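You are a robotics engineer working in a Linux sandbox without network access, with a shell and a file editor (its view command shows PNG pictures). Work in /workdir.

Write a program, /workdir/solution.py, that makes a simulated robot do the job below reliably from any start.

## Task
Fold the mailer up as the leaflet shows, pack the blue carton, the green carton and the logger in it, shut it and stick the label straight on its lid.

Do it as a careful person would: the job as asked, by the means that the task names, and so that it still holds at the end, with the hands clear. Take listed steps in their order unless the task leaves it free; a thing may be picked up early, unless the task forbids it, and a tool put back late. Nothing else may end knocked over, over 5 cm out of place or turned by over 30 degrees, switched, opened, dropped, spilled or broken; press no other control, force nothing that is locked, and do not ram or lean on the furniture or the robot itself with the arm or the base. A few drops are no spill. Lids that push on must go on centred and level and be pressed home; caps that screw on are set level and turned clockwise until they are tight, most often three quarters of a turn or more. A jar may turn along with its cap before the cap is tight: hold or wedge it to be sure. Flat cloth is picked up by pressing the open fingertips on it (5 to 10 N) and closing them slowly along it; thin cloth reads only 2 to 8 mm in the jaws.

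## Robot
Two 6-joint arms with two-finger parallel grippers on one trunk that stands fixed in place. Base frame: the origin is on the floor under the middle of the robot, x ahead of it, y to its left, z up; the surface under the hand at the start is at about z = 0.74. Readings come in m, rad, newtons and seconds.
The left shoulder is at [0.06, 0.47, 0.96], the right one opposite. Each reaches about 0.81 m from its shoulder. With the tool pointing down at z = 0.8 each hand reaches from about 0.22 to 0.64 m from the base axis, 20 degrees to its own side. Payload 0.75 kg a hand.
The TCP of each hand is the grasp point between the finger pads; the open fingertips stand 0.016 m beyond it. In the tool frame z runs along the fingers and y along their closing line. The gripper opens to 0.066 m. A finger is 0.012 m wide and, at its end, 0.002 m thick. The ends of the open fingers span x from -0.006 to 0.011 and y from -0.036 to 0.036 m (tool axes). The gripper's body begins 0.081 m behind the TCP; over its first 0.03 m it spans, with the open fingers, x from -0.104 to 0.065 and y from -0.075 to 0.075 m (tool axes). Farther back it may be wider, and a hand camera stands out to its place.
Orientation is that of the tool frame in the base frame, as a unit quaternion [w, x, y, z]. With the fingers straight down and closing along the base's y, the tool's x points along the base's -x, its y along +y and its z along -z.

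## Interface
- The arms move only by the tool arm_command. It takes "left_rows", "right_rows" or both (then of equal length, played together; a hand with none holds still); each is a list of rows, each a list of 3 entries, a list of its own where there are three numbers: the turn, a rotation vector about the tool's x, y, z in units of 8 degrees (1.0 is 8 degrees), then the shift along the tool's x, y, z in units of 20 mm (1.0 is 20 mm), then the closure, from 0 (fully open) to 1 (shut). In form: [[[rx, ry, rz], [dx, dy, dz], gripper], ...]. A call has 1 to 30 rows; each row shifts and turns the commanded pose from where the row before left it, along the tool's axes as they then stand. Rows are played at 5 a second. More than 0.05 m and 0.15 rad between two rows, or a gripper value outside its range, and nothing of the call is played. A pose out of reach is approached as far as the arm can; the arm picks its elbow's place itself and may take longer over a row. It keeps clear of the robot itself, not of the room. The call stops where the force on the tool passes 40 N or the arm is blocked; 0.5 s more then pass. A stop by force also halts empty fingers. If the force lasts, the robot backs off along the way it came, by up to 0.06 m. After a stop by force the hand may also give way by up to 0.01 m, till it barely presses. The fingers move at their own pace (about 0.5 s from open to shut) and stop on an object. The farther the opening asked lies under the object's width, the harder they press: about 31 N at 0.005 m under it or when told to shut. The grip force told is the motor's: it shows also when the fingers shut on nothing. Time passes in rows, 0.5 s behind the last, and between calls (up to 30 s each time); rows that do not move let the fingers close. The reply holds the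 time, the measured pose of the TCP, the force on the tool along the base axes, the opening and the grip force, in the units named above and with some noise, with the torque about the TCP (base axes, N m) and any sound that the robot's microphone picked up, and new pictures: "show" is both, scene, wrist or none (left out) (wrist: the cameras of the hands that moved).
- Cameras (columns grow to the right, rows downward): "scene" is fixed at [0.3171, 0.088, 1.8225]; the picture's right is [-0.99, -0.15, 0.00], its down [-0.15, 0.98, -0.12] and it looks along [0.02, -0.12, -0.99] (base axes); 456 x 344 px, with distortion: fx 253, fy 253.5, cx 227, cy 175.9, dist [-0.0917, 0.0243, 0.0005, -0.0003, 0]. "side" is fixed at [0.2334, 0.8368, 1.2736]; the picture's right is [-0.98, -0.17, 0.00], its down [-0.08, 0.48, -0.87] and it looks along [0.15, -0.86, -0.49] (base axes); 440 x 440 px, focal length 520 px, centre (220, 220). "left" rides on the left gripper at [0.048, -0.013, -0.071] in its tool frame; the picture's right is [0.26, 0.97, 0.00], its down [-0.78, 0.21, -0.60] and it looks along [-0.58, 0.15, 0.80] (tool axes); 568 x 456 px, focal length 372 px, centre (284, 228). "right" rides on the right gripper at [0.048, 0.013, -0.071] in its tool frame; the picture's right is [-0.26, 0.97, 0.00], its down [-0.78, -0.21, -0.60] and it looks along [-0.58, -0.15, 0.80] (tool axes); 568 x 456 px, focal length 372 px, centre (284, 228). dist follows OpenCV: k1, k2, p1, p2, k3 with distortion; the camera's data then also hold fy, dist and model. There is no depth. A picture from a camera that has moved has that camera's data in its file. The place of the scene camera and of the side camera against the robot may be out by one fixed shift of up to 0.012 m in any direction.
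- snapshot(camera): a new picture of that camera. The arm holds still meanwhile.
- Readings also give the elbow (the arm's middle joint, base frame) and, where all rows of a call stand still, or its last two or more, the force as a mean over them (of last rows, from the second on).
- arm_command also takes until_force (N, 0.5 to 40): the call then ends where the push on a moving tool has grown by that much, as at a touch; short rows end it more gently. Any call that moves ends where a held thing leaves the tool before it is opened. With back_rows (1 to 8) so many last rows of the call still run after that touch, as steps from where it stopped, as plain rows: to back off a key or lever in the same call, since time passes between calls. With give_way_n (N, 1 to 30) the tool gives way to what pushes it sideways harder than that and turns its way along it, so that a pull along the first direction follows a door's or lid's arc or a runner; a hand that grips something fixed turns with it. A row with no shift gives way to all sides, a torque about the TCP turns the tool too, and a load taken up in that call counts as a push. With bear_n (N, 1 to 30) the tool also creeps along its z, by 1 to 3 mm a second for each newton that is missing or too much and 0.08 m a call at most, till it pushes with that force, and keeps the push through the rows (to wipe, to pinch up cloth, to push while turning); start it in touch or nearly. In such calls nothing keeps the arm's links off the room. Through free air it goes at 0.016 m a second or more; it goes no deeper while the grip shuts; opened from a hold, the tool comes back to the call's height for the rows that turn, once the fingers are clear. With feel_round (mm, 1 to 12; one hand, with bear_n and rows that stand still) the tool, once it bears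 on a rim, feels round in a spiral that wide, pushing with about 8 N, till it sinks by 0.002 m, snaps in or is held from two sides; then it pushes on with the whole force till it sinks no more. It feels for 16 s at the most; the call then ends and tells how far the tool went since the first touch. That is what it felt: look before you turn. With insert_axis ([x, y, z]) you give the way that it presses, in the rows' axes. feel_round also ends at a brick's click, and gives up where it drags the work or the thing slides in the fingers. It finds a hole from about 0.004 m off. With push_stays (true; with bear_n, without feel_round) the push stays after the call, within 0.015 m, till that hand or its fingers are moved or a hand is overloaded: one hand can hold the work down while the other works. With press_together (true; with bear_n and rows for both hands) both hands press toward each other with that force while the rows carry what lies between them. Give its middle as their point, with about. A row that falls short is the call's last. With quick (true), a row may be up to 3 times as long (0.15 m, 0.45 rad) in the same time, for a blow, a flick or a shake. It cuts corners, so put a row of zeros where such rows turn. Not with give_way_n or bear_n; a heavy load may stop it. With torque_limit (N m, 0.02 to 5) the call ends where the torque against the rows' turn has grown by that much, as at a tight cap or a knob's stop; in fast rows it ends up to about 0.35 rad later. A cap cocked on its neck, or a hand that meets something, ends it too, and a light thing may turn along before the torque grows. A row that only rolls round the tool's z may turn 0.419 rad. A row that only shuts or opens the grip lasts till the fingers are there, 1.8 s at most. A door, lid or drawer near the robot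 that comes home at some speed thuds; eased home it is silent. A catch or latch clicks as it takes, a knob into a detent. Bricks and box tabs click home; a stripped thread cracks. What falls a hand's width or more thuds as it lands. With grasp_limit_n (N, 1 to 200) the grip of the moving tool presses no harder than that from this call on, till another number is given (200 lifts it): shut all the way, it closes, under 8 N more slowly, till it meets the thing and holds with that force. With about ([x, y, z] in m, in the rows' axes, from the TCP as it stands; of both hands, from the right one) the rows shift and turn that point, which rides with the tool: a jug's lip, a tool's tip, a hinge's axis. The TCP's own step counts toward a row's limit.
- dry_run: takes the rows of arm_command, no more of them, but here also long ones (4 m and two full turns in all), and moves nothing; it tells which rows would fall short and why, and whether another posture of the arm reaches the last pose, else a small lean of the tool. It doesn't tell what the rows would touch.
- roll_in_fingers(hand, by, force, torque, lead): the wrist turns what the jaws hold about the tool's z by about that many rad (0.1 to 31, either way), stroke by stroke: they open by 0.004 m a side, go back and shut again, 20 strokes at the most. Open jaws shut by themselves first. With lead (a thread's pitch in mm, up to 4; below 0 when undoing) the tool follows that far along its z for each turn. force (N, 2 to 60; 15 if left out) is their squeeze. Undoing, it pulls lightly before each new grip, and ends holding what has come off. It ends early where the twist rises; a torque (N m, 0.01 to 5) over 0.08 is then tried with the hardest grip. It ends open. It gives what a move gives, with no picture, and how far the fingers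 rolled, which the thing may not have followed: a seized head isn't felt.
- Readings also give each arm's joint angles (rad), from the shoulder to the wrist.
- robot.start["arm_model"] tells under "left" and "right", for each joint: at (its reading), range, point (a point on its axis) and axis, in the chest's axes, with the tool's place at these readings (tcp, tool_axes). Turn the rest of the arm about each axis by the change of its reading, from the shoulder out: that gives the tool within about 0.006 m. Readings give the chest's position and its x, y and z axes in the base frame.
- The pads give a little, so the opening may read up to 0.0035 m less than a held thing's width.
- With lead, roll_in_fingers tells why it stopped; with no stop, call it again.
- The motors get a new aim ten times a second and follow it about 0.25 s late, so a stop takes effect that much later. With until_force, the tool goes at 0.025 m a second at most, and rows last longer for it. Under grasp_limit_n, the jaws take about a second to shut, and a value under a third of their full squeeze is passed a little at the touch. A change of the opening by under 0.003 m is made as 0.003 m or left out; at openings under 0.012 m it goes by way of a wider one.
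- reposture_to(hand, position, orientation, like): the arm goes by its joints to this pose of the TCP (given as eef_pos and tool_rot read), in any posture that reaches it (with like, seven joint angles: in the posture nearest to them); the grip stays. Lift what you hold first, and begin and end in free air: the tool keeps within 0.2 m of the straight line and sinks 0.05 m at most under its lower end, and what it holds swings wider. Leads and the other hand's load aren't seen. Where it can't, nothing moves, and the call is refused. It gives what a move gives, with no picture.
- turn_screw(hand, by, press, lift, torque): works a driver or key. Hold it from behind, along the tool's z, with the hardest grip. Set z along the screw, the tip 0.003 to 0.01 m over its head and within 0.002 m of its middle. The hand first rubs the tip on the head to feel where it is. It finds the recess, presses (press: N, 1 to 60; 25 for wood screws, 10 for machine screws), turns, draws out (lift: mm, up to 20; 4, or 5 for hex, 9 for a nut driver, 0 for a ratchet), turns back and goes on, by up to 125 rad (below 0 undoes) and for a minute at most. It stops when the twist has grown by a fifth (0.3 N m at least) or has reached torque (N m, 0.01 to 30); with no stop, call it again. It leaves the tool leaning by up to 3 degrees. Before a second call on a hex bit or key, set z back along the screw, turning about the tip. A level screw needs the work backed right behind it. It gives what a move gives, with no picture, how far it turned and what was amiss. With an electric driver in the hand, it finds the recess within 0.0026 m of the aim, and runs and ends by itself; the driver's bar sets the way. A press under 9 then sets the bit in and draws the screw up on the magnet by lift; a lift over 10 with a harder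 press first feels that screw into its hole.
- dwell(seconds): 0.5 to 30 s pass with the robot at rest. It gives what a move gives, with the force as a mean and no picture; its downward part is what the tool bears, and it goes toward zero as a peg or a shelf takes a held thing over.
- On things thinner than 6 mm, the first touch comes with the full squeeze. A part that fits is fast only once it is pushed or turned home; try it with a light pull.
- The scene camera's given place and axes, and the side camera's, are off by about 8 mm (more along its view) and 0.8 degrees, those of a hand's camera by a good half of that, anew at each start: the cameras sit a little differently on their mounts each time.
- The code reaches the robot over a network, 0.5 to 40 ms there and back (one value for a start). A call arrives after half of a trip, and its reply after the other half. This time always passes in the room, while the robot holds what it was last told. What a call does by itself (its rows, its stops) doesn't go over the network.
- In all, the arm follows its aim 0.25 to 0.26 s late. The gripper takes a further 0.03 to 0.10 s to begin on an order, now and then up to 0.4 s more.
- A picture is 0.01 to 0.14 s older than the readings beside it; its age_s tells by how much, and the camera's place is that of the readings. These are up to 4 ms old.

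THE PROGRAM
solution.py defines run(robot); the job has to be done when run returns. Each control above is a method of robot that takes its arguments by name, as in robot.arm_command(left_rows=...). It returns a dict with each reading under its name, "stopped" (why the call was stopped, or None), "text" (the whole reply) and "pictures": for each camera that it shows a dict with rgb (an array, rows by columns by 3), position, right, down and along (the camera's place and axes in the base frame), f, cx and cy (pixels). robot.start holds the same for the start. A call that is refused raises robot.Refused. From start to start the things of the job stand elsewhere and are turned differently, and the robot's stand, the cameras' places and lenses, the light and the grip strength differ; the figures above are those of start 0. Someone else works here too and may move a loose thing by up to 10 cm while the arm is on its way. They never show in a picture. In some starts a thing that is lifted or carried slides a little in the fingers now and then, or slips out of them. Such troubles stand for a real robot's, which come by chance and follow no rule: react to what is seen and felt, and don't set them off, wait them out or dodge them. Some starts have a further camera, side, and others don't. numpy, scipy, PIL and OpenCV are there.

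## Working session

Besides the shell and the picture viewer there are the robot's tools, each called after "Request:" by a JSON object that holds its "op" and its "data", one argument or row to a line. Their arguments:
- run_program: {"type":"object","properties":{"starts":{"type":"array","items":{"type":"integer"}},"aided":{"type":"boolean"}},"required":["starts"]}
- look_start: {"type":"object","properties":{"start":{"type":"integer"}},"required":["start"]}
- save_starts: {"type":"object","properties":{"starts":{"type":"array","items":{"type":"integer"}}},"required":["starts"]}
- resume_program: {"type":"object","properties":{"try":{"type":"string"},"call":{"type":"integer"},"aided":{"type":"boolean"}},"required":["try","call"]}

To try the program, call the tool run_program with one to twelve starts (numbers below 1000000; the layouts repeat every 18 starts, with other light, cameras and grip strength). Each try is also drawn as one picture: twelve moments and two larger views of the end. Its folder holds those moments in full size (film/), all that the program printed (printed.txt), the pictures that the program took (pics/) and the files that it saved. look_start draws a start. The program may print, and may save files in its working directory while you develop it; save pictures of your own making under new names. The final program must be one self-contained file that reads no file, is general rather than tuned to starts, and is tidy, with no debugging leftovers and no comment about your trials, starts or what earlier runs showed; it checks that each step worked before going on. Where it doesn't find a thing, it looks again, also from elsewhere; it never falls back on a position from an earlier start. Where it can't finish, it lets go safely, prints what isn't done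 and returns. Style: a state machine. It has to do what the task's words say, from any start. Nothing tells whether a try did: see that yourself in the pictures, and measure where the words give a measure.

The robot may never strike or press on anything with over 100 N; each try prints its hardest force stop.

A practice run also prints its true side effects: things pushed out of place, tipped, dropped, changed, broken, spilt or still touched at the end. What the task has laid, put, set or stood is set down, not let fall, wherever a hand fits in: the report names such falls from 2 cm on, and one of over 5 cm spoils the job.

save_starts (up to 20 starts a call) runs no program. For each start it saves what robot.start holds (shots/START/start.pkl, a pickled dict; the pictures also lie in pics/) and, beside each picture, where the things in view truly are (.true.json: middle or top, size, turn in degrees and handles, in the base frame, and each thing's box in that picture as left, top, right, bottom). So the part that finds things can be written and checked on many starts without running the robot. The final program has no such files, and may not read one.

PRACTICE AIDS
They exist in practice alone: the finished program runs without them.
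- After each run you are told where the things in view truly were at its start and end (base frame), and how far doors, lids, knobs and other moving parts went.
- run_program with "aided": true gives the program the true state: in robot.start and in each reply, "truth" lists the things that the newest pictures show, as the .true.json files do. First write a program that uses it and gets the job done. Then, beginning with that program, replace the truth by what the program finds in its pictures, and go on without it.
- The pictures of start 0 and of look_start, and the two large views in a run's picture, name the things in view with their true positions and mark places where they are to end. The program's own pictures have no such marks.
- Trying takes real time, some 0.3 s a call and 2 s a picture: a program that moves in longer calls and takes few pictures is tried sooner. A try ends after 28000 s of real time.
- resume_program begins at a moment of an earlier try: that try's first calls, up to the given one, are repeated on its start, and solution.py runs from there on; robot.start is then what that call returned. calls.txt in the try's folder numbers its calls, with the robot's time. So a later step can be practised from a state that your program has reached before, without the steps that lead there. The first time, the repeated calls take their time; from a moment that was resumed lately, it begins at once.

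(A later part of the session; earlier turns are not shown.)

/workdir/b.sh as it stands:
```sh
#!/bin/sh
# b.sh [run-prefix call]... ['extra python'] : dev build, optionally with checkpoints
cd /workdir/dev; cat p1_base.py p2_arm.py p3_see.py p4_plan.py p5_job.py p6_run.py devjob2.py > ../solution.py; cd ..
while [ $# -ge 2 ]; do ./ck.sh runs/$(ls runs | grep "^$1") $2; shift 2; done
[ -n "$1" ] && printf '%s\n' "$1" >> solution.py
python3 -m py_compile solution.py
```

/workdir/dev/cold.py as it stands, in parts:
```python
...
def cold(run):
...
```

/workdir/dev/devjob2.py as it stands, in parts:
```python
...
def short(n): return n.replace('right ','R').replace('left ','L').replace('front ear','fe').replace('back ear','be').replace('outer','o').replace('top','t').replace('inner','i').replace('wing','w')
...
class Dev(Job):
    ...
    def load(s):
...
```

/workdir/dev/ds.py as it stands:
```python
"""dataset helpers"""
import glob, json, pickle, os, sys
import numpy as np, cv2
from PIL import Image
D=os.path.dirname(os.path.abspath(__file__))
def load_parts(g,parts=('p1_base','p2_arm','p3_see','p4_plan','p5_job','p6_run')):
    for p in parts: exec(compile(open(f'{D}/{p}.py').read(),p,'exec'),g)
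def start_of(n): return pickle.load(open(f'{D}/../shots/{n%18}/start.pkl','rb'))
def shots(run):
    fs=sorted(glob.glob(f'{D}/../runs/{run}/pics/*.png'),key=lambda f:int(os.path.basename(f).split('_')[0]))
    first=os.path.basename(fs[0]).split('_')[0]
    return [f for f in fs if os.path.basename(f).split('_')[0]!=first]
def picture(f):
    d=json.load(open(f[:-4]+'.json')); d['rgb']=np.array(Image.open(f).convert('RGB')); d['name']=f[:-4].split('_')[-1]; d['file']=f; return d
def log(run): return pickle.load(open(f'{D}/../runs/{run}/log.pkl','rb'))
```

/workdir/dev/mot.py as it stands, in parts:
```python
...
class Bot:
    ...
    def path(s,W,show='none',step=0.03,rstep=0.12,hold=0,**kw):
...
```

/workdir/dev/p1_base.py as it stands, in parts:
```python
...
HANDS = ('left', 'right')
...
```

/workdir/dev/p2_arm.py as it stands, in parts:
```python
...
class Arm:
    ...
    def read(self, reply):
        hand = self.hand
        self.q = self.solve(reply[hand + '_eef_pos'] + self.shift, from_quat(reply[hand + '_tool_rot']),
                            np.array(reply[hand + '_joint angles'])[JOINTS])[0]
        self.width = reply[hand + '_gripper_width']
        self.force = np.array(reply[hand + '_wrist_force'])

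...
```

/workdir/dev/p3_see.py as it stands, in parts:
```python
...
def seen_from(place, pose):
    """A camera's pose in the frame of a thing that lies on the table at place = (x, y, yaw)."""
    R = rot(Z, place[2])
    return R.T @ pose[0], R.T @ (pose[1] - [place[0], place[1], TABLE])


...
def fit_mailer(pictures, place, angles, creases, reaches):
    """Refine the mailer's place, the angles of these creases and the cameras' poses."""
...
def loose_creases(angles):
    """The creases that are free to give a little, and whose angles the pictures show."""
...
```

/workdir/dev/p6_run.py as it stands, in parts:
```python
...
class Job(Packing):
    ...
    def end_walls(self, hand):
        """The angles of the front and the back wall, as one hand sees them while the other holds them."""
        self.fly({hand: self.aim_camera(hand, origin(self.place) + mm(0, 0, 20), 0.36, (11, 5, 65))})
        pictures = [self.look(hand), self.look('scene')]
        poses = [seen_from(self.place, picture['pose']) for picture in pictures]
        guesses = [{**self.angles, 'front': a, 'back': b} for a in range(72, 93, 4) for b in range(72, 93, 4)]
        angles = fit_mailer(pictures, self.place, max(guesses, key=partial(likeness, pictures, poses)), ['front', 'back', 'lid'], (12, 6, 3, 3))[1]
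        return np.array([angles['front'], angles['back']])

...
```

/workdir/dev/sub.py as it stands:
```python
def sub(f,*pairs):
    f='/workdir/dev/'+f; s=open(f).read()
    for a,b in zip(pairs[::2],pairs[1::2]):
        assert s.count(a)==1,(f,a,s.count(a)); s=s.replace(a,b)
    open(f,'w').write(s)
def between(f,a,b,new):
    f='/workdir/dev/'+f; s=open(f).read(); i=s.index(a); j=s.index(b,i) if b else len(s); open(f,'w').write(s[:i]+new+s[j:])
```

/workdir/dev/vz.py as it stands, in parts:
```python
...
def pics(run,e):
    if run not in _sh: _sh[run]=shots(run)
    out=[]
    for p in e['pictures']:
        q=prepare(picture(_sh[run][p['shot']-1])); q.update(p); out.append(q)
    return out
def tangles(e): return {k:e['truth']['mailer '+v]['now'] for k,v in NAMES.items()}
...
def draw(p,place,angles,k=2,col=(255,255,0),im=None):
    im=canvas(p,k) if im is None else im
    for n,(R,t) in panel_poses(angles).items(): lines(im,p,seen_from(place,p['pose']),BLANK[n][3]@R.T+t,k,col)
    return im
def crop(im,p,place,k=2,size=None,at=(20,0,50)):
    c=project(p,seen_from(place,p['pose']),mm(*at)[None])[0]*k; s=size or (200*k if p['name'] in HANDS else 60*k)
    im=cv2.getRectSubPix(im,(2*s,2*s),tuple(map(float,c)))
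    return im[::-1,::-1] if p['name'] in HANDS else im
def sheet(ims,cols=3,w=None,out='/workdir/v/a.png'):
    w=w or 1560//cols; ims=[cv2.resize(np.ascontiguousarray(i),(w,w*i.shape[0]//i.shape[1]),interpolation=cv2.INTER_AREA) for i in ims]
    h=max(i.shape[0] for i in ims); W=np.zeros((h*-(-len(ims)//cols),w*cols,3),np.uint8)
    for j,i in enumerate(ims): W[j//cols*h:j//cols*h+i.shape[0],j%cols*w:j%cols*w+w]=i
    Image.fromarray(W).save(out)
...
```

Request:
{"op": "resume_program", "data": {
  "try": "102_start103",
  "call": 357,
  "aided": true
}}

```text
start 103: the program ran to its end; ended at 661 s after 3 calls; force stops 0; side effects: wj mailer right front ear is still touched; wj mailer right back ear is still touched; wj mailer left side is still touched; wj mailer left inner is still touched; wj mailer front is still touched; wj mailer right dust is still touched; picture: runs/118_start103/film.png
truly, at the start (base frame, m): mailer middle [0.385, 0.016, 0.741], turned -56.0 degrees; blue carton middle [0.476, 0.333, 0.763], turned -105.0 degrees; mailer inside top [0.388, 0.018, 0.743], turned -56.0 degrees; green carton middle [0.404, 0.353, 0.758], turned -105.0 degrees; logger middle [0.334, 0.372, 0.757], turned -105.0 degrees; label middle [0.353, -0.304, 0.815], turned -97.0 degrees; mailer front wall middle [0.317, -0.029, 0.741], turned to 0.0 degrees (shut 90.0, open 0.0); sample board middle [0.404, 0.353, 0.744], turned -105.0 degrees; mailer left front ear middle [0.254, 0.068, 0.741], turned to -0.0 degrees (shut 90.0, open 0.0); mailer right front ear middle [0.383, -0.125, 0.741], turned to -0.0 degrees (shut 90.0, open 0.0); mailer left outer wall middle [0.316, 0.119, 0.741], turned to -0.0 degrees (shut 90.0, open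 0.0); mailer right outer wall middle [0.453, -0.087, 0.741], turned to -0.0 degrees (shut 90.0, open 0.0); mailer left wall top middle [0.299, 0.144, 0.741], turned to 0.0 degrees (shut 90.0, open 0.0); mailer right wall top middle [0.471, -0.112, 0.741], turned to 0.0 degrees (shut 90.0, open 0.0); mailer back wall middle [0.453, 0.061, 0.741], turned to -0.0 degrees (shut 90.0, open 0.0); mailer left inner wall middle [0.282, 0.169, 0.741], turned to 0.0 degrees (shut 90.0, open 0.0)
truly, at the end (base frame, m): mailer middle [0.455, -0.011, 0.742], turned -110.0 degrees; blue carton middle [0.476, 0.333, 0.763], turned -105.0 degrees; mailer inside top [0.459, -0.012, 0.743], turned -110.0 degrees; green carton middle [0.404, 0.353, 0.758], turned -105.0 degrees; logger middle [0.334, 0.372, 0.757], turned -105.0 degrees; label middle [0.353, -0.304, 0.815], turned -97.0 degrees; mailer left inner wall middle [0.483, 0.065, 0.773], turned to 87.1 degrees (shut 90.0, open 0.0); mailer left front ear middle [0.456, 0.088, 0.771], turned to 89.5 degrees (shut 90.0, open 0.0); mailer left outer wall middle [0.489, 0.079, 0.769], turned to 89.8 degrees (shut 90.0, open 0.0); mailer left wall top middle [0.487, 0.076, 0.798], turned to 73.0 degrees (shut 90.0, open 0.0); mailer right back ear middle [0.456, -0.105, 0.769], turned to 99.5 degrees (shut 90.0, open 0.0); mailer right wall top middle [0.408, -0.14, 0.782], turned to 0.7 degrees (shut 90.0, open 0.0); mailer right outer wall middle [0.415, -0.119, 0.76], turned to 43.3 degrees (shut 90.0, open 0.0); mailer left back ear middle [0.518, 0.065, 0.77], turned to 89.5 degrees (shut 90.0, open 0.0); mailer right front ear middle [0.391, -0.086, 0.771], turned to 87.9 degrees (shut 90.0, open 0.0); mailer right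 inner wall middle [0.402, -0.155, 0.807], turned to 16.0 degrees (shut 90.0, open 0.0)
truly, parts that move: mailer front wall turns from 90 (shut) to 0 (open) degrees: 0 at the start, 0 to 87.9 on the way, 82.3 at the end; mailer left front ear turns from 90 (shut) to 0 (open) degrees: -0 at the start, -0 to 89.5 on the way, 89.5 at the end; mailer right front ear turns from 90 (shut) to 0 (open) degrees: -0 at the start, -0 to 98.6 on the way, 87.9 at the end; mailer left outer wall turns from 90 (shut) to 0 (open) degrees: -0 at the start, -0 to 89.8 on the way, 89.8 at the end; mailer right outer wall turns from 90 (shut) to 0 (open) degrees: -0 at the start, -0 to 43.3 on the way, 43.3 at the end; mailer left wall top turns from 90 (shut) to 0 (open) degrees: 0 at the start, 0 to 73 on the way, 73 at the end; mailer right wall top turns from 90 (shut) to 0 (open) degrees: 0 at the start, 0 to 0.7 on the way, 0.7 at the end; mailer back wall turns from 90 (shut) to 0 (open) degrees: -0 at the start, -0 to 88.7 on the way, 86.2 at the end
[454.9  -9.4 -20. ] 0 {'Lbe': 89.5, 'Lfe': 89.5, 'Lo': 89.8, 'Lt': 73.0, 'Li': 87.1, 'Rbe': 99.5, 'Rfe': 87.9, 'Ro': 43.3, 'Rt': 0.7, 'Ri': 16.0}
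left [-11.2  69.8  14.9] [-12.  102.9  20.7] [-4.2  4.8  5.1] 0.0316 0.1
right [27.1 85.  52. ] [-9.6 90.1 45.7] [-1.7 -5.4 25.6] 0.0356 0.0
```

```bash
cd /workdir/dev; cat vz.py | head -60; cat replay.py; ls ../runs/102_start103/pics | grep png | awk -F_ '$1>=364 && $1<=392' | tr '\n' ' '; sed -n 60,150p p3_see.py
```

```text
"""vision dev helpers"""
import sys; sys.path.insert(0,'/workdir/dev')
from ds import *
load_parts(globals()); exec(open('/workdir/dev/devjob2.py').read())
_sh={}
def pics(run,e):
    if run not in _sh: _sh[run]=shots(run)
    out=[]
    for p in e['pictures']:
        q=prepare(picture(_sh[run][p['shot']-1])); q.update(p); out.append(q)
    return out
def tangles(e): return {k:e['truth']['mailer '+v]['now'] for k,v in NAMES.items()}
def tplace(e): m=e['truth']['mailer']; return np.array([*m['centre'][:2],wrap(m['yaw']+90.,180)])+e['gauge']
def tthing(e,n): t=e['truth'][n]; return Thing(np.array(t['centre'])+e['gauge'],rot(Z,t['yaw']))
def canvas(p,k=2,gain=1.4): return cv2.resize(np.clip(p['rgb']*gain,0,255).astype(np.uint8),None,fx=k,fy=k,interpolation=cv2.INTER_CUBIC)
def lines(im,p,pose,P,k=2,col=(255,255,0),closed=True):
    P=np.vstack([np.linspace(a,b,6) for a,b in zip(P,np.roll(P,-1,0))][:None if closed else -1])
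    cv2.polylines(im,[np.round(((project(p,pose,P)+.5)*k-.5)*8).astype(np.int32)],closed,col,1,cv2.LINE_AA,3)
def draw(p,place,angles,k=2,col=(255,255,0),im=None):
    im=canvas(p,k) if im is None else im
    for n,(R,t) in panel_poses(angles).items(): lines(im,p,seen_from(place,p['pose']),BLANK[n][3]@R.T+t,k,col)
    return im
def crop(im,p,place,k=2,size=None,at=(20,0,50)):
    c=project(p,seen_from(place,p['pose']),mm(*at)[None])[0]*k; s=size or (200*k if p['name'] in HANDS else 60*k)
    im=cv2.getRectSubPix(im,(2*s,2*s),tuple(map(float,c)))
    return im[::-1,::-1] if p['name'] in HANDS else im
def sheet(ims,cols=3,w=None,out='/workdir/v/a.png'):
    w=w or 1560//cols; ims=[cv2.resize(np.ascontiguousarray(i),(w,w*i.shape[0]//i.shape[1]),interpolation=cv2.INTER_AREA) for i in ims]
    h=max(i.shape[0] for i in ims); W=np.zeros((h*-(-len(ims)//cols),w*cols,3),np.uint8)
    for j,i in enumerate(ims): W[j//cols*h:j//cols*h+i.shape[0],j%cols*w:j%cols*w+w]=i
    Image.fromarray(W).save(out)
def fangles(e):
    """truth angles mended by the panels' centres"""
    a=tangles(e); pl=tplace(e); R=rot(Z,pl[2]); out=dict(a)
    for n in NAMES:
        t=e['truth']['mailer '+NAMES[n]]; c=(np.array(t['centre'])+e['gauge']-origin(pl))@R
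        o=BLANK[n][3]; mid=(o.min(0)+o.max(0))/2
        def err(x): P=panel_poses({**out,n:x})[n]; return np.linalg.norm(P[0]@mid+P[1]-c)
        if 'top' in n or 'mailer '+NAMES[n] not in e['fresh']: continue
        xs=np.arange(-10,140,1.); es=[err(x) for x in xs]
        if err(out[n])>min(es)+0.0035: out[n]=xs[np.argmin(es)]
    return out
def inspects(run): return [e for e in log(run) if e['kind']=='inspect']
"""replay.py RUN [from-state] : what a try of the final build believed, from its pictures (moves are left out)"""
from vz import *
from vz import _pack
run=sys.argv[1]; n=int(run.split('start')[1]); FROM=sys.argv[2] if len(sys.argv)>2 else ''
class R0:
    start=pickle.load(open(f'/workdir/shots/{n}/start.pkl','rb'))
files=shots(run); LOG=[]
class Replay(Job):
    loud=not FROM; k=0; shown={}
    def move(s,*a,**k): return True
    def fly(s,goals): pass
    def wait(s,*a): pass
    def back_off(s): s.holder=None
    def gauge(s,hand,low,high,t): return (low+high)/2
    def pry(s,edge,outward,top,squeeze,press,across,hand):
        if s.rehearsed is not None: return Job.pry(s,edge,outward,top,squeeze,press,across,hand)
        s.hover({hand:None})
    def hover(s,goals):
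        if s.rehearsed is not None: return Job.hover(s,goals)
        if not s.confirm(goals): print('DOUBT'); s.inspect()
    def sight_held(s,hand,name,held,camera,*a): s.look(camera); return held
    def roll_side(s,hand): Job.roll_side(s,hand); s.clicks=2*(s.rehearsed is None and run not in NOCLICK)
    def slide(s,goal): s.say('slide',goal*[1000,1000,1]); Job.slide(s,goal)
    def drag(s,goal): s.say('drag',goal*[1000,1000,1]); Job.drag(s,goal)
    def say(s,*a):
        if s.loud: print('  ',*a)
    def end_walls(s,hand): r=Job.end_walls(s,hand); s.say('walls',r); return r
    def inspect(s,outcomes=({},)):
        before=(s.place,dict(s.angles))
        try: Job.inspect(s,outcomes)
        finally: LOG.append(dict(k=s.k,state=s.state,before=before,outcomes=outcomes,place=s.place,angles=dict(s.angles),poses=[p['pose'] for p in s.pictures],files=[p['file'] for p in s.pictures]))
        ch=[k for k,v in s.angles.items() if abs(v-s.shown.get(k,0))>2.5]; s.shown={**s.shown,**{k:s.angles[k] for k in ch}}
        s.say(os.path.basename(files[s.k-1])[:3],' '.join(f'{short(k)}={s.angles[k]:.0f}' for k in ch),'|',s.place*[1000,1000,1])
    def achieve(s,state):
        s.state=state.name; s.loud=s.loud or state.name.startswith(FROM); s.say(state.name); Job.achieve(s,state)
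    def look(s,name):
        p=prepare(picture(files[s.k])); s.k+=1; assert p['name']==name,(p['file'],name)
        if name in HANDS:
            a=s.raw[name]; Rc,pc=camera_pose(p); Rc=Rotation.from_matrix(Rc).as_matrix(); Rm,pm=s.rel[name]; R=Rc@Rm.T; t=pc-R@pm
            p['q']=a.solve(t,R,a.posture(t,R)[0])[0]
        p['pose']=s.arms[name].camera(p['q']) if name in HANDS else s.fixed[name]
        return p
NOCLICK=('102_start103',)
j=Replay(R0); j.raw={h:Arm(R0.start,h) for h in HANDS}; j.rel={}
for h in HANDS:
    Rc,pc=camera_pose(R0.start['pictures'][h]); R=from_quat(R0.start[h+'_tool_rot']); j.rel[h]=(R.T@Rotation.from_matrix(Rc).as_matrix(),R.T@(pc-R0.start[h+'_eef_pos']))
j.work_through(); pickle.dump(LOG,open(f'/workdir/runs/{run}/replay.pkl','wb'))
369_left.png 370_right.png 371_scene.png 373_right.png 374_scene.png 378_left.png 379_scene.png 382_left.png 383_scene.png 386_left.png 387_scene.png     return (crossed & (share > 0) & (np.abs(b[..., 2] - CARD / 2) > 0.001) & (share < 1)).any(0)


def edges_in_view(picture, pose, angles):
    """The mailer's mask in a picture, and the points on its silhouette and on the cut edges that show inside it."""
    steps = np.array([0 * EDGE_OUTWARD, EDGE_OUTWARD, np.cross(Z, EDGE_OUTWARD), 0 * EDGE_OUTWARD + Z])
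    points = folded(angles, points=EDGE_POINTS + 1e-4 * steps)
    pixels = project(picture, pose, points)
    (outward, along, upward), pixels = (pixels[1:] - pixels[0]) * CARD / 1e-4, pixels[0]
    mask = paint(picture, np.split(pixels, np.flatnonzero(np.diff(EDGE_PANELS)) + 1))
    normals = along[:, ::-1] * [-1, 1] / (np.linalg.norm(along, axis=1, keepdims=True) + 1e-12)
    normals *= np.sign((normals * outward).sum(1, keepdims=True))
    thickness = (normals * upward).sum(1)
    shown = (pixels > 4).all(1) & (pixels < np.array(mask.shape[::-1]) - 5).all(1) & ((points[0] - pose[1]) @ pose[0][:, 2] > 0.03)
    outer = sample(mask, pixels[:, None] + normals[:, None] * np.array([[3], [5], [9]])).max(1) == 0
    cut = EDGE_CUT & ~outer & (np.abs(thickness) > 0.9) & (((points[1] - points[0]) * (pose[1] - points[0])).sum(1) > 0)
    keep = shown & (outer | cut & ~hidden(points[0], pose[1], angles))
    face = 0.5 * (np.sign(thickness) * outer)[:, None]
    return mask, Edges(*(part[keep] for part in (EDGE_PANELS, EDGE_POINTS + CARD * face * Z, pixels + face * upward, normals, cut)))


def find_edges(picture, edges, reach):
    """Distance along each normal to the step from card to background, or to the cut edge, and whether there is one."""
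    if not len(edges.cut):
        return np.zeros(0), np.zeros(0, bool)
    offsets = np.arange(-reach - 8, reach + 8.1, 0.5)
    lines = edges.pixels[:, None] + edges.normals[:, None] * offsets[:, None]
    red, card, ridge, ground = (sample(image, lines) for image in (
        picture['red'], picture['card'], picture['ridge'], picture['table'] + picture['bare']))
    k = np.arange(16, len(offsets) - 16)
    rise = (red[:, k + 2] - red[:, k - 2]) / (red[:, k + 2] + red[:, k - 2] + 200)
    inside = np.maximum.reduce([card[:, k - 6], card[:, k - 11], card[:, k - 16]]) > 0.5
    beyond = np.maximum(card[:, k + 8], card[:, k + 14]) > 0.5
    cut = edges.cut[:, None]
    response = np.where(cut, (ridge[:, k - 2] + ridge[:, k] + ridge[:, k + 2]) / 3, rise)
    valid = inside & np.where(cut, beyond & (response > 0.06), (ground[:, k + 6] > 0.5) & (rise > 0.03))
    score = response * valid * (1 - 0.5 * (offsets[k] / (reach + 1)) ** 2)
    i, j = np.arange(len(lines)), np.clip(score.argmax(1), 1, len(k) - 2)
    a, b, c = response[i, j - 1], response[i, j], response[i, j + 1]
    return offsets[k][j] + 0.5 * np.clip(0.5 * (a - c) / np.minimum(a - 2 * b + c, -1e-6), -1, 1), score[i, j] > 0


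def matched_edges(picture, pose, angles, reach):
    """The edge points that are found within reach, with the pixels where they are found."""
    edges = edges_in_view(picture, pose, angles)[1]
    shift, good = find_edges(picture, edges, reach)
    return Edges(*(part[good] for part in edges._replace(pixels=edges.pixels + edges.normals * shift[:, None])))


def edge_errors(picture, pose, angles, edges):
    return ((project(picture, pose, folded(angles, edges.panels, edges.flat)) - edges.pixels) * edges.normals).sum(1)


def robust_step(misfit, x, reach):
    """One step toward the least misfit, which is in pixels; x is in units of its own expected spread."""
    r = misfit(x)
    J = np.stack([(misfit(x + 1e-3 * e) - r) / 1e-3 for e in np.eye(len(x))], 1)
    step = np.zeros(len(x))
    for scale in (reach, reach / 2, reach / 3, reach / 4):
        weight = 1 / (1 + ((r + J @ step) / max(scale, 1.5)) ** 2) ** 2 / max(2.0, reach / 2) ** 2
        step = -np.linalg.solve(J.T @ (J * weight[:, None]) + np.eye(len(x)), J.T @ (weight * r) + x)
    return x + step


def fit_edges(pictures, model, size, reaches):
    """Fit the mailer to the pictures; model(x) gives the cameras' poses in the mailer's frame and the crease angles."""
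    x = np.zeros(size)
    for reach in reaches:
        poses, angles = model(x)
        matches = [matched_edges(picture, pose, angles, reach) for picture, pose in zip(pictures, poses)]
        panels, flat = np.concatenate([edges.panels for edges in matches]), np.vstack([edges.flat for edges in matches])
        ends = np.cumsum([len(edges.cut) for edges in matches])[:-1]

        def misfit(x):
            poses, angles = model(x)
            return np.concatenate([((project(picture, pose, points) - edges.pixels) * edges.normals).sum(1) for picture, pose, edges, points
                                   in zip(pictures, poses, matches, np.split(folded(angles, panels, flat), ends))])

        x = robust_step(misfit, x, reach)
    return x


def match_shape(picture, evidence, height, parts, yaws, step=0.004):
    """Where a shape, painted from outlines with weights, fits best on the evidence at a height, and its mean evidence there."""
    xs, ys = np.arange(-0.1, 0.9, step), np.arange(-0.75, 0.75, step)
    pixels = project(picture, picture['pose'], np.stack(np.meshgrid(xs, ys, [TABLE + height], indexing='ij'), -1)[:, :, 0])
    view = sample(evidence.astype(np.float32), pixels, 0)
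    half = int(max(np.linalg.norm(outline, axis=1).max() for outline, _ in parts) / step) + 2
    best = (-np.inf, None)
    for yaw in yaws:
        shape = np.zeros((2 * half + 1,) * 2, np.float32)
```

```bash
cd /workdir; for f in runs/09[4-9]*/out.txt runs/10[01]*/out.txt; do grep -q "  walls" $f && (echo -n "$(echo $f | cut -d/ -f2 | sed s/_start/:/) "; grep "  walls" $f | sed 's/  walls //; s/, None.*//; s/\(\[[0-9.]*, [0-9.]*\),.*/\1]/' | tr '\n' ';'; echo " $(grep -c 'roll the left inner wall in: ' $f)"); done; cd dev; cat > t71.py <<'EOF'
from cold import *
j,pic=cold('102_start103')
A={'front':77.,'back':69.,'lid':-1.4,'tuck':12.6}
for h in HANDS: A.update({h+' front ear':80,h+' back ear':78,h+' outer':43.3,h+' top':0.7,h+' inner':16,h+' wing':-0.8})
place=np.array([0.4549,-0.0097,-19.2]); ims=[]
P=[pic(378),pic(379)]
poses=[seen_from(place,p['pose']) for p in P]
for extra in ({},{'right front ear':98,'right back ear':104}):
  for names in (['front','back','lid'],['front','back','lid','right front ear','right back ear','left front ear','left back ear']):
    g=[{**A,**extra,'front':a,'back':b} for a in range(72,93,4) for b in range(72,93,4)]
    best=max(g,key=partial(likeness,P,poses))
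    pl,an,po=fit_mailer(P,place,best,names,(12,6,3,3)); print(best['front'],best['back'],pl*[1000,1000,1],{short(k):round(an[k],1) for k in names})
T={**A,'front':87.9,'back':88.7,'right front ear':98.6,'right back ear':106.4}
sheet([crop(draw(p,place,T,3),p,place,3,(170 if p['name'] in HANDS else 50)*3,(0,0,40)) for p in P],2)
EOF
python3 t71.py
```

```text
096:66 [91.  84.1] [90.2, 84.7];[88.3 85.3] [87.6, 85.8]; 0
096:67 [89.3 87.4] [88.3, 90.7]; 0
096:68 [89.8 84.9] [88.6, 85.1]; 1
096:69 [90.3 83.3] [88.4, 84.9];[87.8 85.3] [85.7, 86.4]; 0
096:70 [90.5 86.5] [89.4, 86.4]; 1
096:71 [90.1 87.2] [89.4, 88.3]; 0
096:73 [91.1 86.6] [90.2, 87.5];[89.  86.3] [88.1, 87.2]; 0
096:75 [90.8 87.1] [90.1, 88.3];[88.8 86.6] [88.1, 87.5];[92.1 88.7] [91.5, 89.5];[90.6 85.9] [89.6, 87.8];[91.9 89.6] [91.2, 90.5];[94.8 88.3] [91.2, 90.5];[100.5  87.6] [91.2, 90.5];[92.  90.4] [91.2, 90.8];[95.5 89.2] [91.2, 90.8];[99.6 89.2] [91.1, 90.8];[91.8 90.2] [90.9, 90.6];[94.8 89.6] [90.9, 90.6];[98.7 89.9] [90.9, 90.6];[92.  91.1] [91.2, 91.4];[94.3 90.6] [91.2, 91.3];[98.4 89.8] [91.1, 91.2]; 5
096:77 [86.5 83.9] [85.6, 85.4];[88.4 88. ] [87.5, 89.0]; 0
096:80 [89.5 85.7] [88.2, 88.0]; 0
096:82 [87.3 82.8] [86.5, 83.3];[88.2 88.4] [87.3, 87.1]; 0
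096:83 [90.8 86.6] [89.7, 87.3];[88.9 87.4] [87.9, 88.1]; 0
099:84 [88.1 84.1] [86.6, 84.7];[87.8 84.2] [86.5, 84.7]; 0
099:85 [87.6 86.3] [86.6, 87.5]; 0
099:86 [89.9 84.4] [88.4, 84.5];[88.1 85.1] [87.0, 85.4]; 0
099:87 [90.  86.4] [89.0, 87.1]; 0
099:88 [89.7 89.7] [88.9, 90.4];[88.9 86.9] [88.0, 87.5]; 0
099:89 [93.3 74.1] [92.6, 75.3];[93.1 83.2] [92.4, 83.4];[93.2 75. ] [92.6, 75.1];[88.3 89.4] [87.7, 91.0];[88.7 87.9] [88.1, 88.0]; 2
099:90 [89.1 84.9] [87.9, 85.2]; 0
099:91 [92.  85.2] [91.3, 86.3];[89.1 83.9] [88.3, 85.8]; 0
099:92 [88.4 84.5] [87.6, 85.9];[88.  85.3] [87.2, 86.0]; 0
099:93 [90. 87.] [88.7, 88.0]; 0
099:94 [88.2 84.3] [87.1, 86.6];[88.1 85.3] [86.9, 86.6]; 0
099:95 [90. 85.] [89.3, 86.1]; 0
92 88 [455.5  -6.9 -19.2] {'front': np.float64(89.7), 'back': np.float64(87.8), 'lid': np.float64(-0.0)}
92 88 [455.1  -7.5 -19.2] {'front': np.float64(89.9), 'back': np.float64(87.4), 'lid': np.float64(0.3), 'Rfe': np.float64(80.8), 'Rbe': np.float64(77.4), 'Lfe': np.float64(84.6), 'Lbe': np.float64(85.5)}
92 88 [455.6  -7.1 -19.1] {'front': np.float64(89.3), 'back': np.float64(87.4), 'lid': np.float64(0.7)}
92 88 [455.   -7.8 -19.1] {'front': np.float64(89.8), 'back': np.float64(87.3), 'lid': np.float64(0.5), 'Rfe': np.float64(96.6), 'Rbe': np.float64(105.8), 'Lfe': np.float64(84.2), 'Lbe': np.float64(85.2)}
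```

View /workdir/v/a.png

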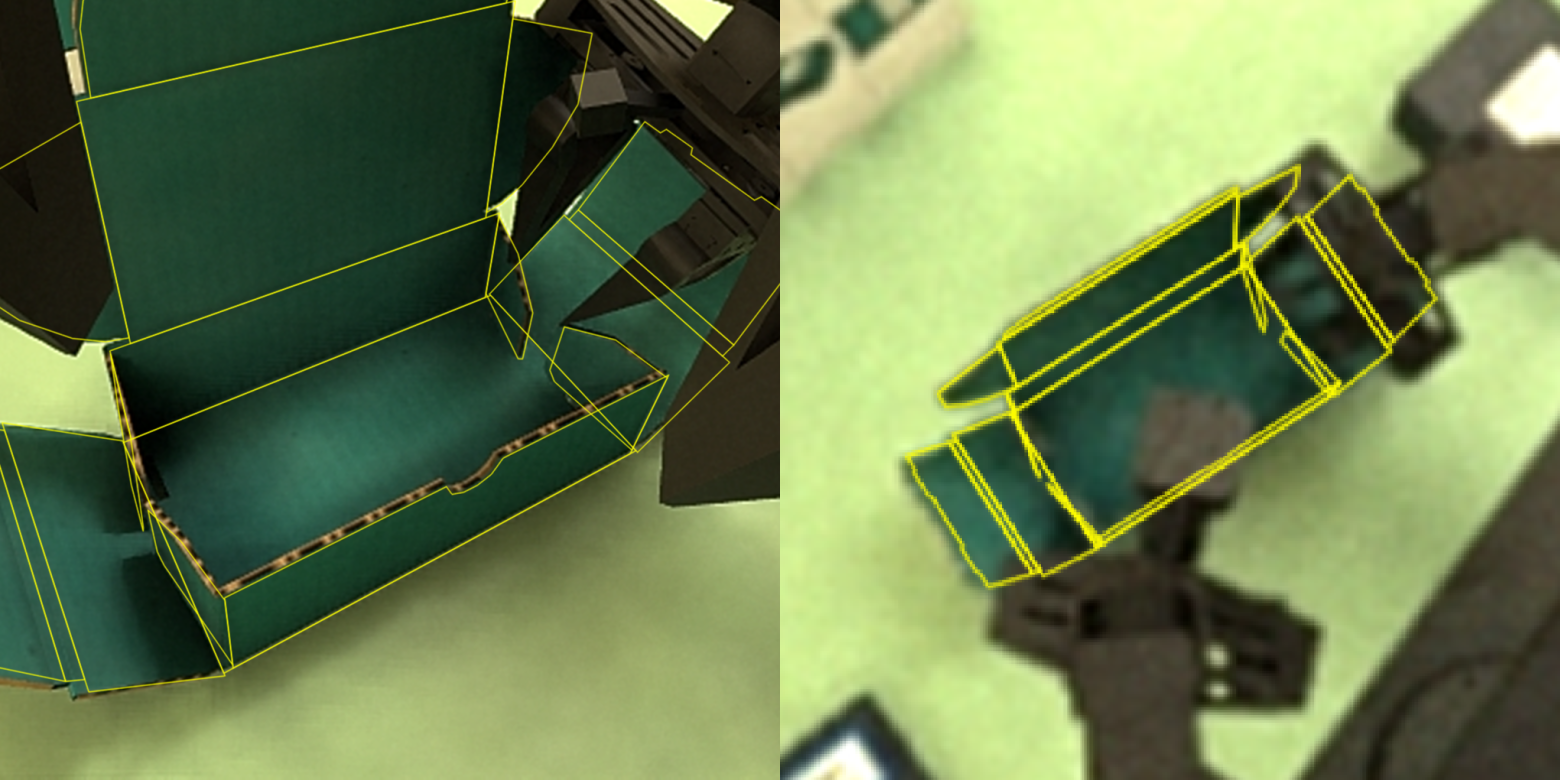

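```bash
cd /workdir/dev; ls ../runs/102_start103/; cat > t72.py <<'EOF'
from cold import *
j,pic=cold('102_start103')
L=pickle.load(open('/workdir/runs/102_start103/replay.pkl','rb'))
for e in L:
    if e['files'][-1].split('/')[-1][:3] in ('371',): E=e; print(e['state'],e['place']*[1000,1000,1],{short(k):round(float(v)) for k,v in e['angles'].items()})
A=E['angles']; place=E['place']
for k in (378,382,386):
  P=[pic(k),pic(k+1)]
  poses=[seen_from(place,p['pose']) for p in P]
  for names in (['front','back','lid'],loose_creases(A)):
    g=[{**A,'front':a,'back':b} for a in range(72,93,4) for b in range(72,93,4)]
    best=max(g,key=partial(likeness,P,poses))
    for reaches in ((12,6,3,3),(12,6,3,3,3,3)):
        pl,an,po=fit_mailer(P,place,best,names,reaches); print(k,best['front'],best['back'],pl*[1000,1000,1],*[f'{short(k)}={an[k]:.1f}' for k in names if k in ('front','back','left front ear','left back ear','left outer','left inner')])
EOF
python3 t72.py
```

```text
calls.txt
ck_337.pkl
film
film.png
pics
printed.txt
replay.pkl
solution.py
roll the left inner wall in [454.2  -9.  -19.2] {'front': 78, 'back': 68, 'lid': 1, 'tuck': 15, 'Lbe': 77, 'Lfe': 81, 'Lw': 0, 'Lo': 48, 'Lt': 0, 'Li': 9, 'Rbe': 79, 'Rfe': 80, 'Rw': 0, 'Ro': 45, 'Rt': 0, 'Ri': 17}
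378 92 88 [453.6  -5.7 -19.1] front=92.0 back=86.9
378 92 88 [453.6  -5.6 -19.1] front=92.0 back=86.9
378 92 88 [454.4  -9.3 -19. ] front=89.9 back=87.1 Lbe=83.7 Lfe=82.3 Lo=44.7
378 92 88 [454.5  -9.4 -19. ] front=89.9 back=87.1 Lbe=83.7 Lfe=82.3 Lo=44.7
382 88 84 [453.3  -8.2 -18.7] front=89.3 back=83.4
382 88 84 [454.   -8.6 -18.9] front=88.3 back=83.5
382 88 84 [455.1 -10.  -19.1] front=86.6 back=84.8 Lbe=80.1 Lfe=80.0 Lo=44.4
382 88 84 [455.1 -10.  -19.1] front=86.6 back=84.8 Lbe=80.0 Lfe=79.8 Lo=44.3
386 88 84 [454.7  -6.4 -19.6] front=86.1 back=83.8
386 88 84 [454.6  -6.5 -19.6] front=86.2 back=83.8
386 88 84 [455.1 -10.8 -19.5] front=84.3 back=83.5 Lbe=79.6 Lfe=80.1 Lo=43.7
386 88 84 [455.  -10.8 -19.5] front=84.3 back=83.5 Lbe=79.5 Lfe=80.0 Lo=43.7
```

```bash
cd /workdir/dev; cat > t73.py <<'EOF'
from vz import *
import sys
res=[]
runs=sorted(os.path.basename(r) for r in glob.glob('/workdir/runs/09[69]_*'))[int(sys.argv[1])::2]
for run in runs:
    try: L=log(run)
    except Exception: continue
    for e in [e for e in L if e['kind']=='walls'][:3]:
        P=pics(run,e); A=e['angles']; place=e['place']; T=tangles(e)
        poses=[seen_from(place,p['pose']) for p in P]; row=[]
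        for extra in ({},{'right front ear':98,'right back ear':102}):
            g=[{**A,**extra,'front':a,'back':b} for a in range(72,93,4) for b in range(72,93,4)]
            best=max(g,key=partial(likeness,P,poses))
            for names in (['front','back','lid'],loose_creases(A)):
                an=fit_mailer(P,place,best,names,(12,6,3,3))[1]; row+=[an['front']-T['front'],an['back']-T['back']]
        res.append(row)
pickle.dump(res,open(f'/tmp/w{sys.argv[1]}.pkl','wb'))
EOF
python3 t73.py 0 & python3 t73.py 1; wait; python3 -c "
import pickle,numpy as np; np.set_printoptions(precision=2,suppress=True)
r=np.array(pickle.load(open('/tmp/w0.pkl','rb'))+pickle.load(open('/tmp/w1.pkl','rb'))); print(len(r)); print(np.median(r,0),r.std(0),r.min(0),r.max(0),sep='\n')"
```

```text
40
[ 0.88 -0.81  0.9  -1.11  0.86 -0.74  0.85 -1.01]
[0.33 0.75 0.26 0.52 0.33 0.58 0.26 0.49]
[ 0.57 -3.29  0.49 -2.1   0.54 -2.85  0.47 -1.97]
[ 2.07  1.32  1.78 -0.06  2.07  1.04  1.78 -0.04]
```

```bash
cd /workdir/dev; python3 - <<'EOF'
exec(open('sub.py').read())
sub('p6_run.py','''        angles = fit_mailer(pictures, self.place, max(guesses, key=partial(likeness, pictures, poses)), ['front', 'back', 'lid'], (12, 6, 3, 3))[1]
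''','''        guess = max(guesses, key=partial(likeness, pictures, poses))
        angles = fit_mailer(pictures, self.place, guess, loose_creases(guess), (12, 6, 3, 3))[1]
''')
EOF
cd ..; ./b.sh 102_start103 337 "TAIL=1; PEEK=('roll',); FINE=True; TRIES=1; ONLY=('front','back','Lo','Lt','Li','Lfe','Lbe'); UNTIL='lock the left side wall'"
```

```text
(no output)
```

Request:
{"op": "resume_program", "data": {
  "try": "102_start103",
  "call": 366,
  "aided": true
}}

```text
start 103: the program ran to its end; ended at 691 s after 15 calls; force stops 0; side effects: none; picture: runs/119_start103/film.png
truly, at the start (base frame, m): mailer middle [0.385, 0.016, 0.741], turned -56.0 degrees; blue carton middle [0.476, 0.333, 0.763], turned -105.0 degrees; mailer inside top [0.388, 0.018, 0.743], turned -56.0 degrees; green carton middle [0.404, 0.353, 0.758], turned -105.0 degrees; logger middle [0.334, 0.372, 0.757], turned -105.0 degrees; label middle [0.353, -0.304, 0.815], turned -97.0 degrees; mailer front wall middle [0.317, -0.029, 0.741], turned to 0.0 degrees (shut 90.0, open 0.0); sample board middle [0.404, 0.353, 0.744], turned -105.0 degrees; mailer left front ear middle [0.254, 0.068, 0.741], turned to -0.0 degrees (shut 90.0, open 0.0); mailer right front ear middle [0.383, -0.125, 0.741], turned to -0.0 degrees (shut 90.0, open 0.0); mailer left outer wall middle [0.316, 0.119, 0.741], turned to -0.0 degrees (shut 90.0, open 0.0); mailer right outer wall middle [0.453, -0.087, 0.741], turned to -0.0 degrees (shut 90.0, open 0.0); mailer left wall top middle [0.299, 0.144, 0.741], turned to 0.0 degrees (shut 90.0, open 0.0); mailer right wall top middle [0.471, -0.112, 0.741], turned to 0.0 degrees (shut 90.0, open 0.0); mailer back wall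 middle [0.453, 0.061, 0.741], turned to -0.0 degrees (shut 90.0, open 0.0); mailer left inner wall middle [0.282, 0.169, 0.741], turned to 0.0 degrees (shut 90.0, open 0.0)
truly, at the end (base frame, m): mailer middle [0.456, -0.008, 0.741], turned -110.0 degrees; blue carton middle [0.476, 0.333, 0.763], turned -105.0 degrees; mailer inside top [0.46, -0.01, 0.743], turned -110.0 degrees; green carton middle [0.404, 0.353, 0.758], turned -105.0 degrees; logger middle [0.334, 0.372, 0.757], turned -105.0 degrees; label middle [0.353, -0.304, 0.815], turned -97.0 degrees; mailer right lid wing middle [0.495, -0.134, 0.847], turned to 0.0 degrees (shut 90.0, open 0.0); mailer tuck flap middle [0.544, -0.04, 0.92], turned to 12.5 degrees (shut 90.0, open 0.0); mailer left lid wing middle [0.566, 0.063, 0.847], turned to 0.3 degrees (shut 90.0, open 0.0); mailer left inner wall middle [0.496, 0.103, 0.802], turned to 62.6 degrees (shut 90.0, open 0.0); mailer right inner wall middle [0.403, -0.154, 0.807], turned to 16.0 degrees (shut 90.0, open 0.0); label feeder middle [0.391, -0.309, 0.777], turned -97.0 degrees; mailer left wall top middle [0.503, 0.122, 0.781], turned to 35.2 degrees (shut 90.0, open 0.0); mailer left front ear middle [0.453, 0.095, 0.772], turned to 80.6 degrees (shut 90.0, open 0.0); mailer right wall top middle [0.409, -0.139, 0.782], turned to 0.7 degrees (shut 90.0, open 0.0); mailer lid middle [0.531, -0.036, 0.846], turned to -1.3 degrees (shut 90.0, open 0.0)
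truly, parts that move: mailer front wall turns from 90 (shut) to 0 (open) degrees: 0 at the start, 0 to 76.2 on the way, 76.2 at the end; mailer left front ear turns from 90 (shut) to 0 (open) degrees: -0 at the start, -0 to 90 on the way, 80.6 at the end; mailer right front ear turns from 90 (shut) to 0 (open) degrees: -0 at the start, -0 to 87.9 on the way, 79.1 at the end; mailer left outer wall turns from 90 (shut) to 0 (open) degrees: -0 at the start, -0 to 90.5 on the way, 78.8 at the end; mailer right outer wall turns from 90 (shut) to 0 (open) degrees: -0 at the start, -0 to 43.3 on the way, 43.3 at the end; mailer left wall top turns from 90 (shut) to 0 (open) degrees: 0 at the start, 0 to 73 on the way, 35.2 at the end; mailer right wall top turns from 90 (shut) to 0 (open) degrees: 0 at the start, 0 to 0.7 on the way, 0.7 at the end; mailer back wall turns from 90 (shut) to 0 (open) degrees: -0 at the start, -0 to -0 on the way, -0 at the end
undone ? calls 354 real 16 s
```

```bash
cd /workdir; grep -v "^{" runs/119_start103/out.txt | head -50 | sed 's/ r\[.*//; s/front=/f/; s/back=/b/' | cut -c1-150
```

```text
Traceback (most recent call last):
  File "solution.py", line 2132, in run2
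    if CKPT: job.load()
             ~~~~~~~~^^
  File "solution.py", line 2115, in load
    s.inspect()
    ~~~~~~~~~^^
  File "solution.py", line 2037, in inspect
    try: super().inspect(outcomes)
         ~~~~~~~~~~~~~~~^^^^^^^^^^
  File "solution.py", line 1878, in inspect
    raise Trouble('the mailer does not look as it should')
<run_path>.Trouble: the mailer does not look as it should

undone ? calls 354 real 16 s
```

```bash
cd /workdir; ./b.sh 102_start103 337 "TAIL=1; PEEK=('roll',); FINE=True; TRIES=1; ONLY=('front','back','Lo','Lt','Li','Lfe','Lbe'); UNTIL='lock the left side wall'; ANGLES={'front':76,'back':68,'left back ear':78,'right back ear':79,'right front ear':79,'left outer':43,'right outer':43}"
```

```text
(no output)
```

Request:
{"op": "resume_program", "data": {
  "try": "102_start103",
  "call": 366,
  "aided": true
}}

```text
start 103: the program ran to its end; ended at 760 s after 176 calls; force stops 0; side effects: none; picture: runs/120_start103/film.png
truly, at the start (base frame, m): mailer middle [0.385, 0.016, 0.741], turned -56.0 degrees; blue carton middle [0.476, 0.333, 0.763], turned -105.0 degrees; mailer inside top [0.388, 0.018, 0.743], turned -56.0 degrees; green carton middle [0.404, 0.353, 0.758], turned -105.0 degrees; logger middle [0.334, 0.372, 0.757], turned -105.0 degrees; label middle [0.353, -0.304, 0.815], turned -97.0 degrees; mailer front wall middle [0.317, -0.029, 0.741], turned to 0.0 degrees (shut 90.0, open 0.0); sample board middle [0.404, 0.353, 0.744], turned -105.0 degrees; mailer left front ear middle [0.254, 0.068, 0.741], turned to -0.0 degrees (shut 90.0, open 0.0); mailer right front ear middle [0.383, -0.125, 0.741], turned to -0.0 degrees (shut 90.0, open 0.0); mailer left outer wall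 middle [0.316, 0.119, 0.741], turned to -0.0 degrees (shut 90.0, open 0.0); mailer right outer wall middle [0.453, -0.087, 0.741], turned to -0.0 degrees (shut 90.0, open 0.0); mailer left wall top middle [0.299, 0.144, 0.741], turned to 0.0 degrees (shut 90.0, open 0.0); mailer right wall top middle [0.471, -0.112, 0.741], turned to 0.0 degrees (shut 90.0, open 0.0); mailer back wall middle [0.453, 0.061, 0.741], turned to -0.0 degrees (shut 90.0, open 0.0); mailer left inner wall middle [0.282, 0.169, 0.741], turned to 0.0 degrees (shut 90.0, open 0.0)
truly, at the end (base frame, m): mailer middle [0.456, -0.005, 0.741], turned -110.0 degrees; blue carton middle [0.476, 0.333, 0.763], turned -105.0 degrees; mailer inside top [0.46, -0.006, 0.743], turned -110.0 degrees; green carton middle [0.404, 0.353, 0.758], turned -105.0 degrees; logger middle [0.334, 0.372, 0.757], turned -105.0 degrees; label middle [0.353, -0.304, 0.815], turned -97.0 degrees; mailer right inner wall middle [0.404, -0.15, 0.807], turned to 15.9 degrees (shut 90.0, open 0.0); label feeder middle [0.391, -0.309, 0.777], turned -97.0 degrees; mailer right wall top middle [0.409, -0.135, 0.782], turned to 0.6 degrees (shut 90.0, open 0.0); mailer right front ear middle [0.388, -0.084, 0.772], turned to 79.2 degrees (shut 90.0, open 0.0); mailer right outer wall middle [0.417, -0.114, 0.76], turned to 43.3 degrees (shut 90.0, open 0.0); sample board middle [0.404, 0.353, 0.744], turned -105.0 degrees; mailer right lid wing middle [0.496, -0.13, 0.847], turned to -1.4 degrees (shut 90.0, open 0.0); mailer left front ear middle [0.453, 0.098, 0.772], turned to 80.6 degrees (shut 90.0, open 0.0); mailer front wall middle [0.399, 0.015, 0.768], turned to 76.4 degrees (shut 90.0, open 0.0); mailer right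 back ear middle [0.459, -0.109, 0.772], turned to 79.3 degrees (shut 90.0, open 0.0)
truly, parts that move: mailer front wall turns from 90 (shut) to 0 (open) degrees: 0 at the start, 0 to 90.3 on the way, 76.4 at the end; mailer left front ear turns from 90 (shut) to 0 (open) degrees: -0 at the start, -0 to 90 on the way, 80.6 at the end; mailer right front ear turns from 90 (shut) to 0 (open) degrees: -0 at the start, -0 to 100 on the way, 79.2 at the end; mailer left outer wall turns from 90 (shut) to 0 (open) degrees: -0 at the start, -0 to 90.5 on the way, 51.4 at the end; mailer right outer wall turns from 90 (shut) to 0 (open) degrees: -0 at the start, -0 to 43.3 on the way, 43.3 at the end; mailer left wall top turns from 90 (shut) to 0 (open) degrees: 0 at the start, 0 to 63 on the way, 37.7 at the end; mailer right wall top turns from 90 (shut) to 0 (open) degrees: 0 at the start, 0 to 0.7 on the way, 0.6 at the end; mailer back wall turns from 90 (shut) to 0 (open) degrees: -0 at the start, -0 to 87.6 on the way, 76.9 at the end
undone ['roll the left inner wall in'] calls 515 real 143 s
```

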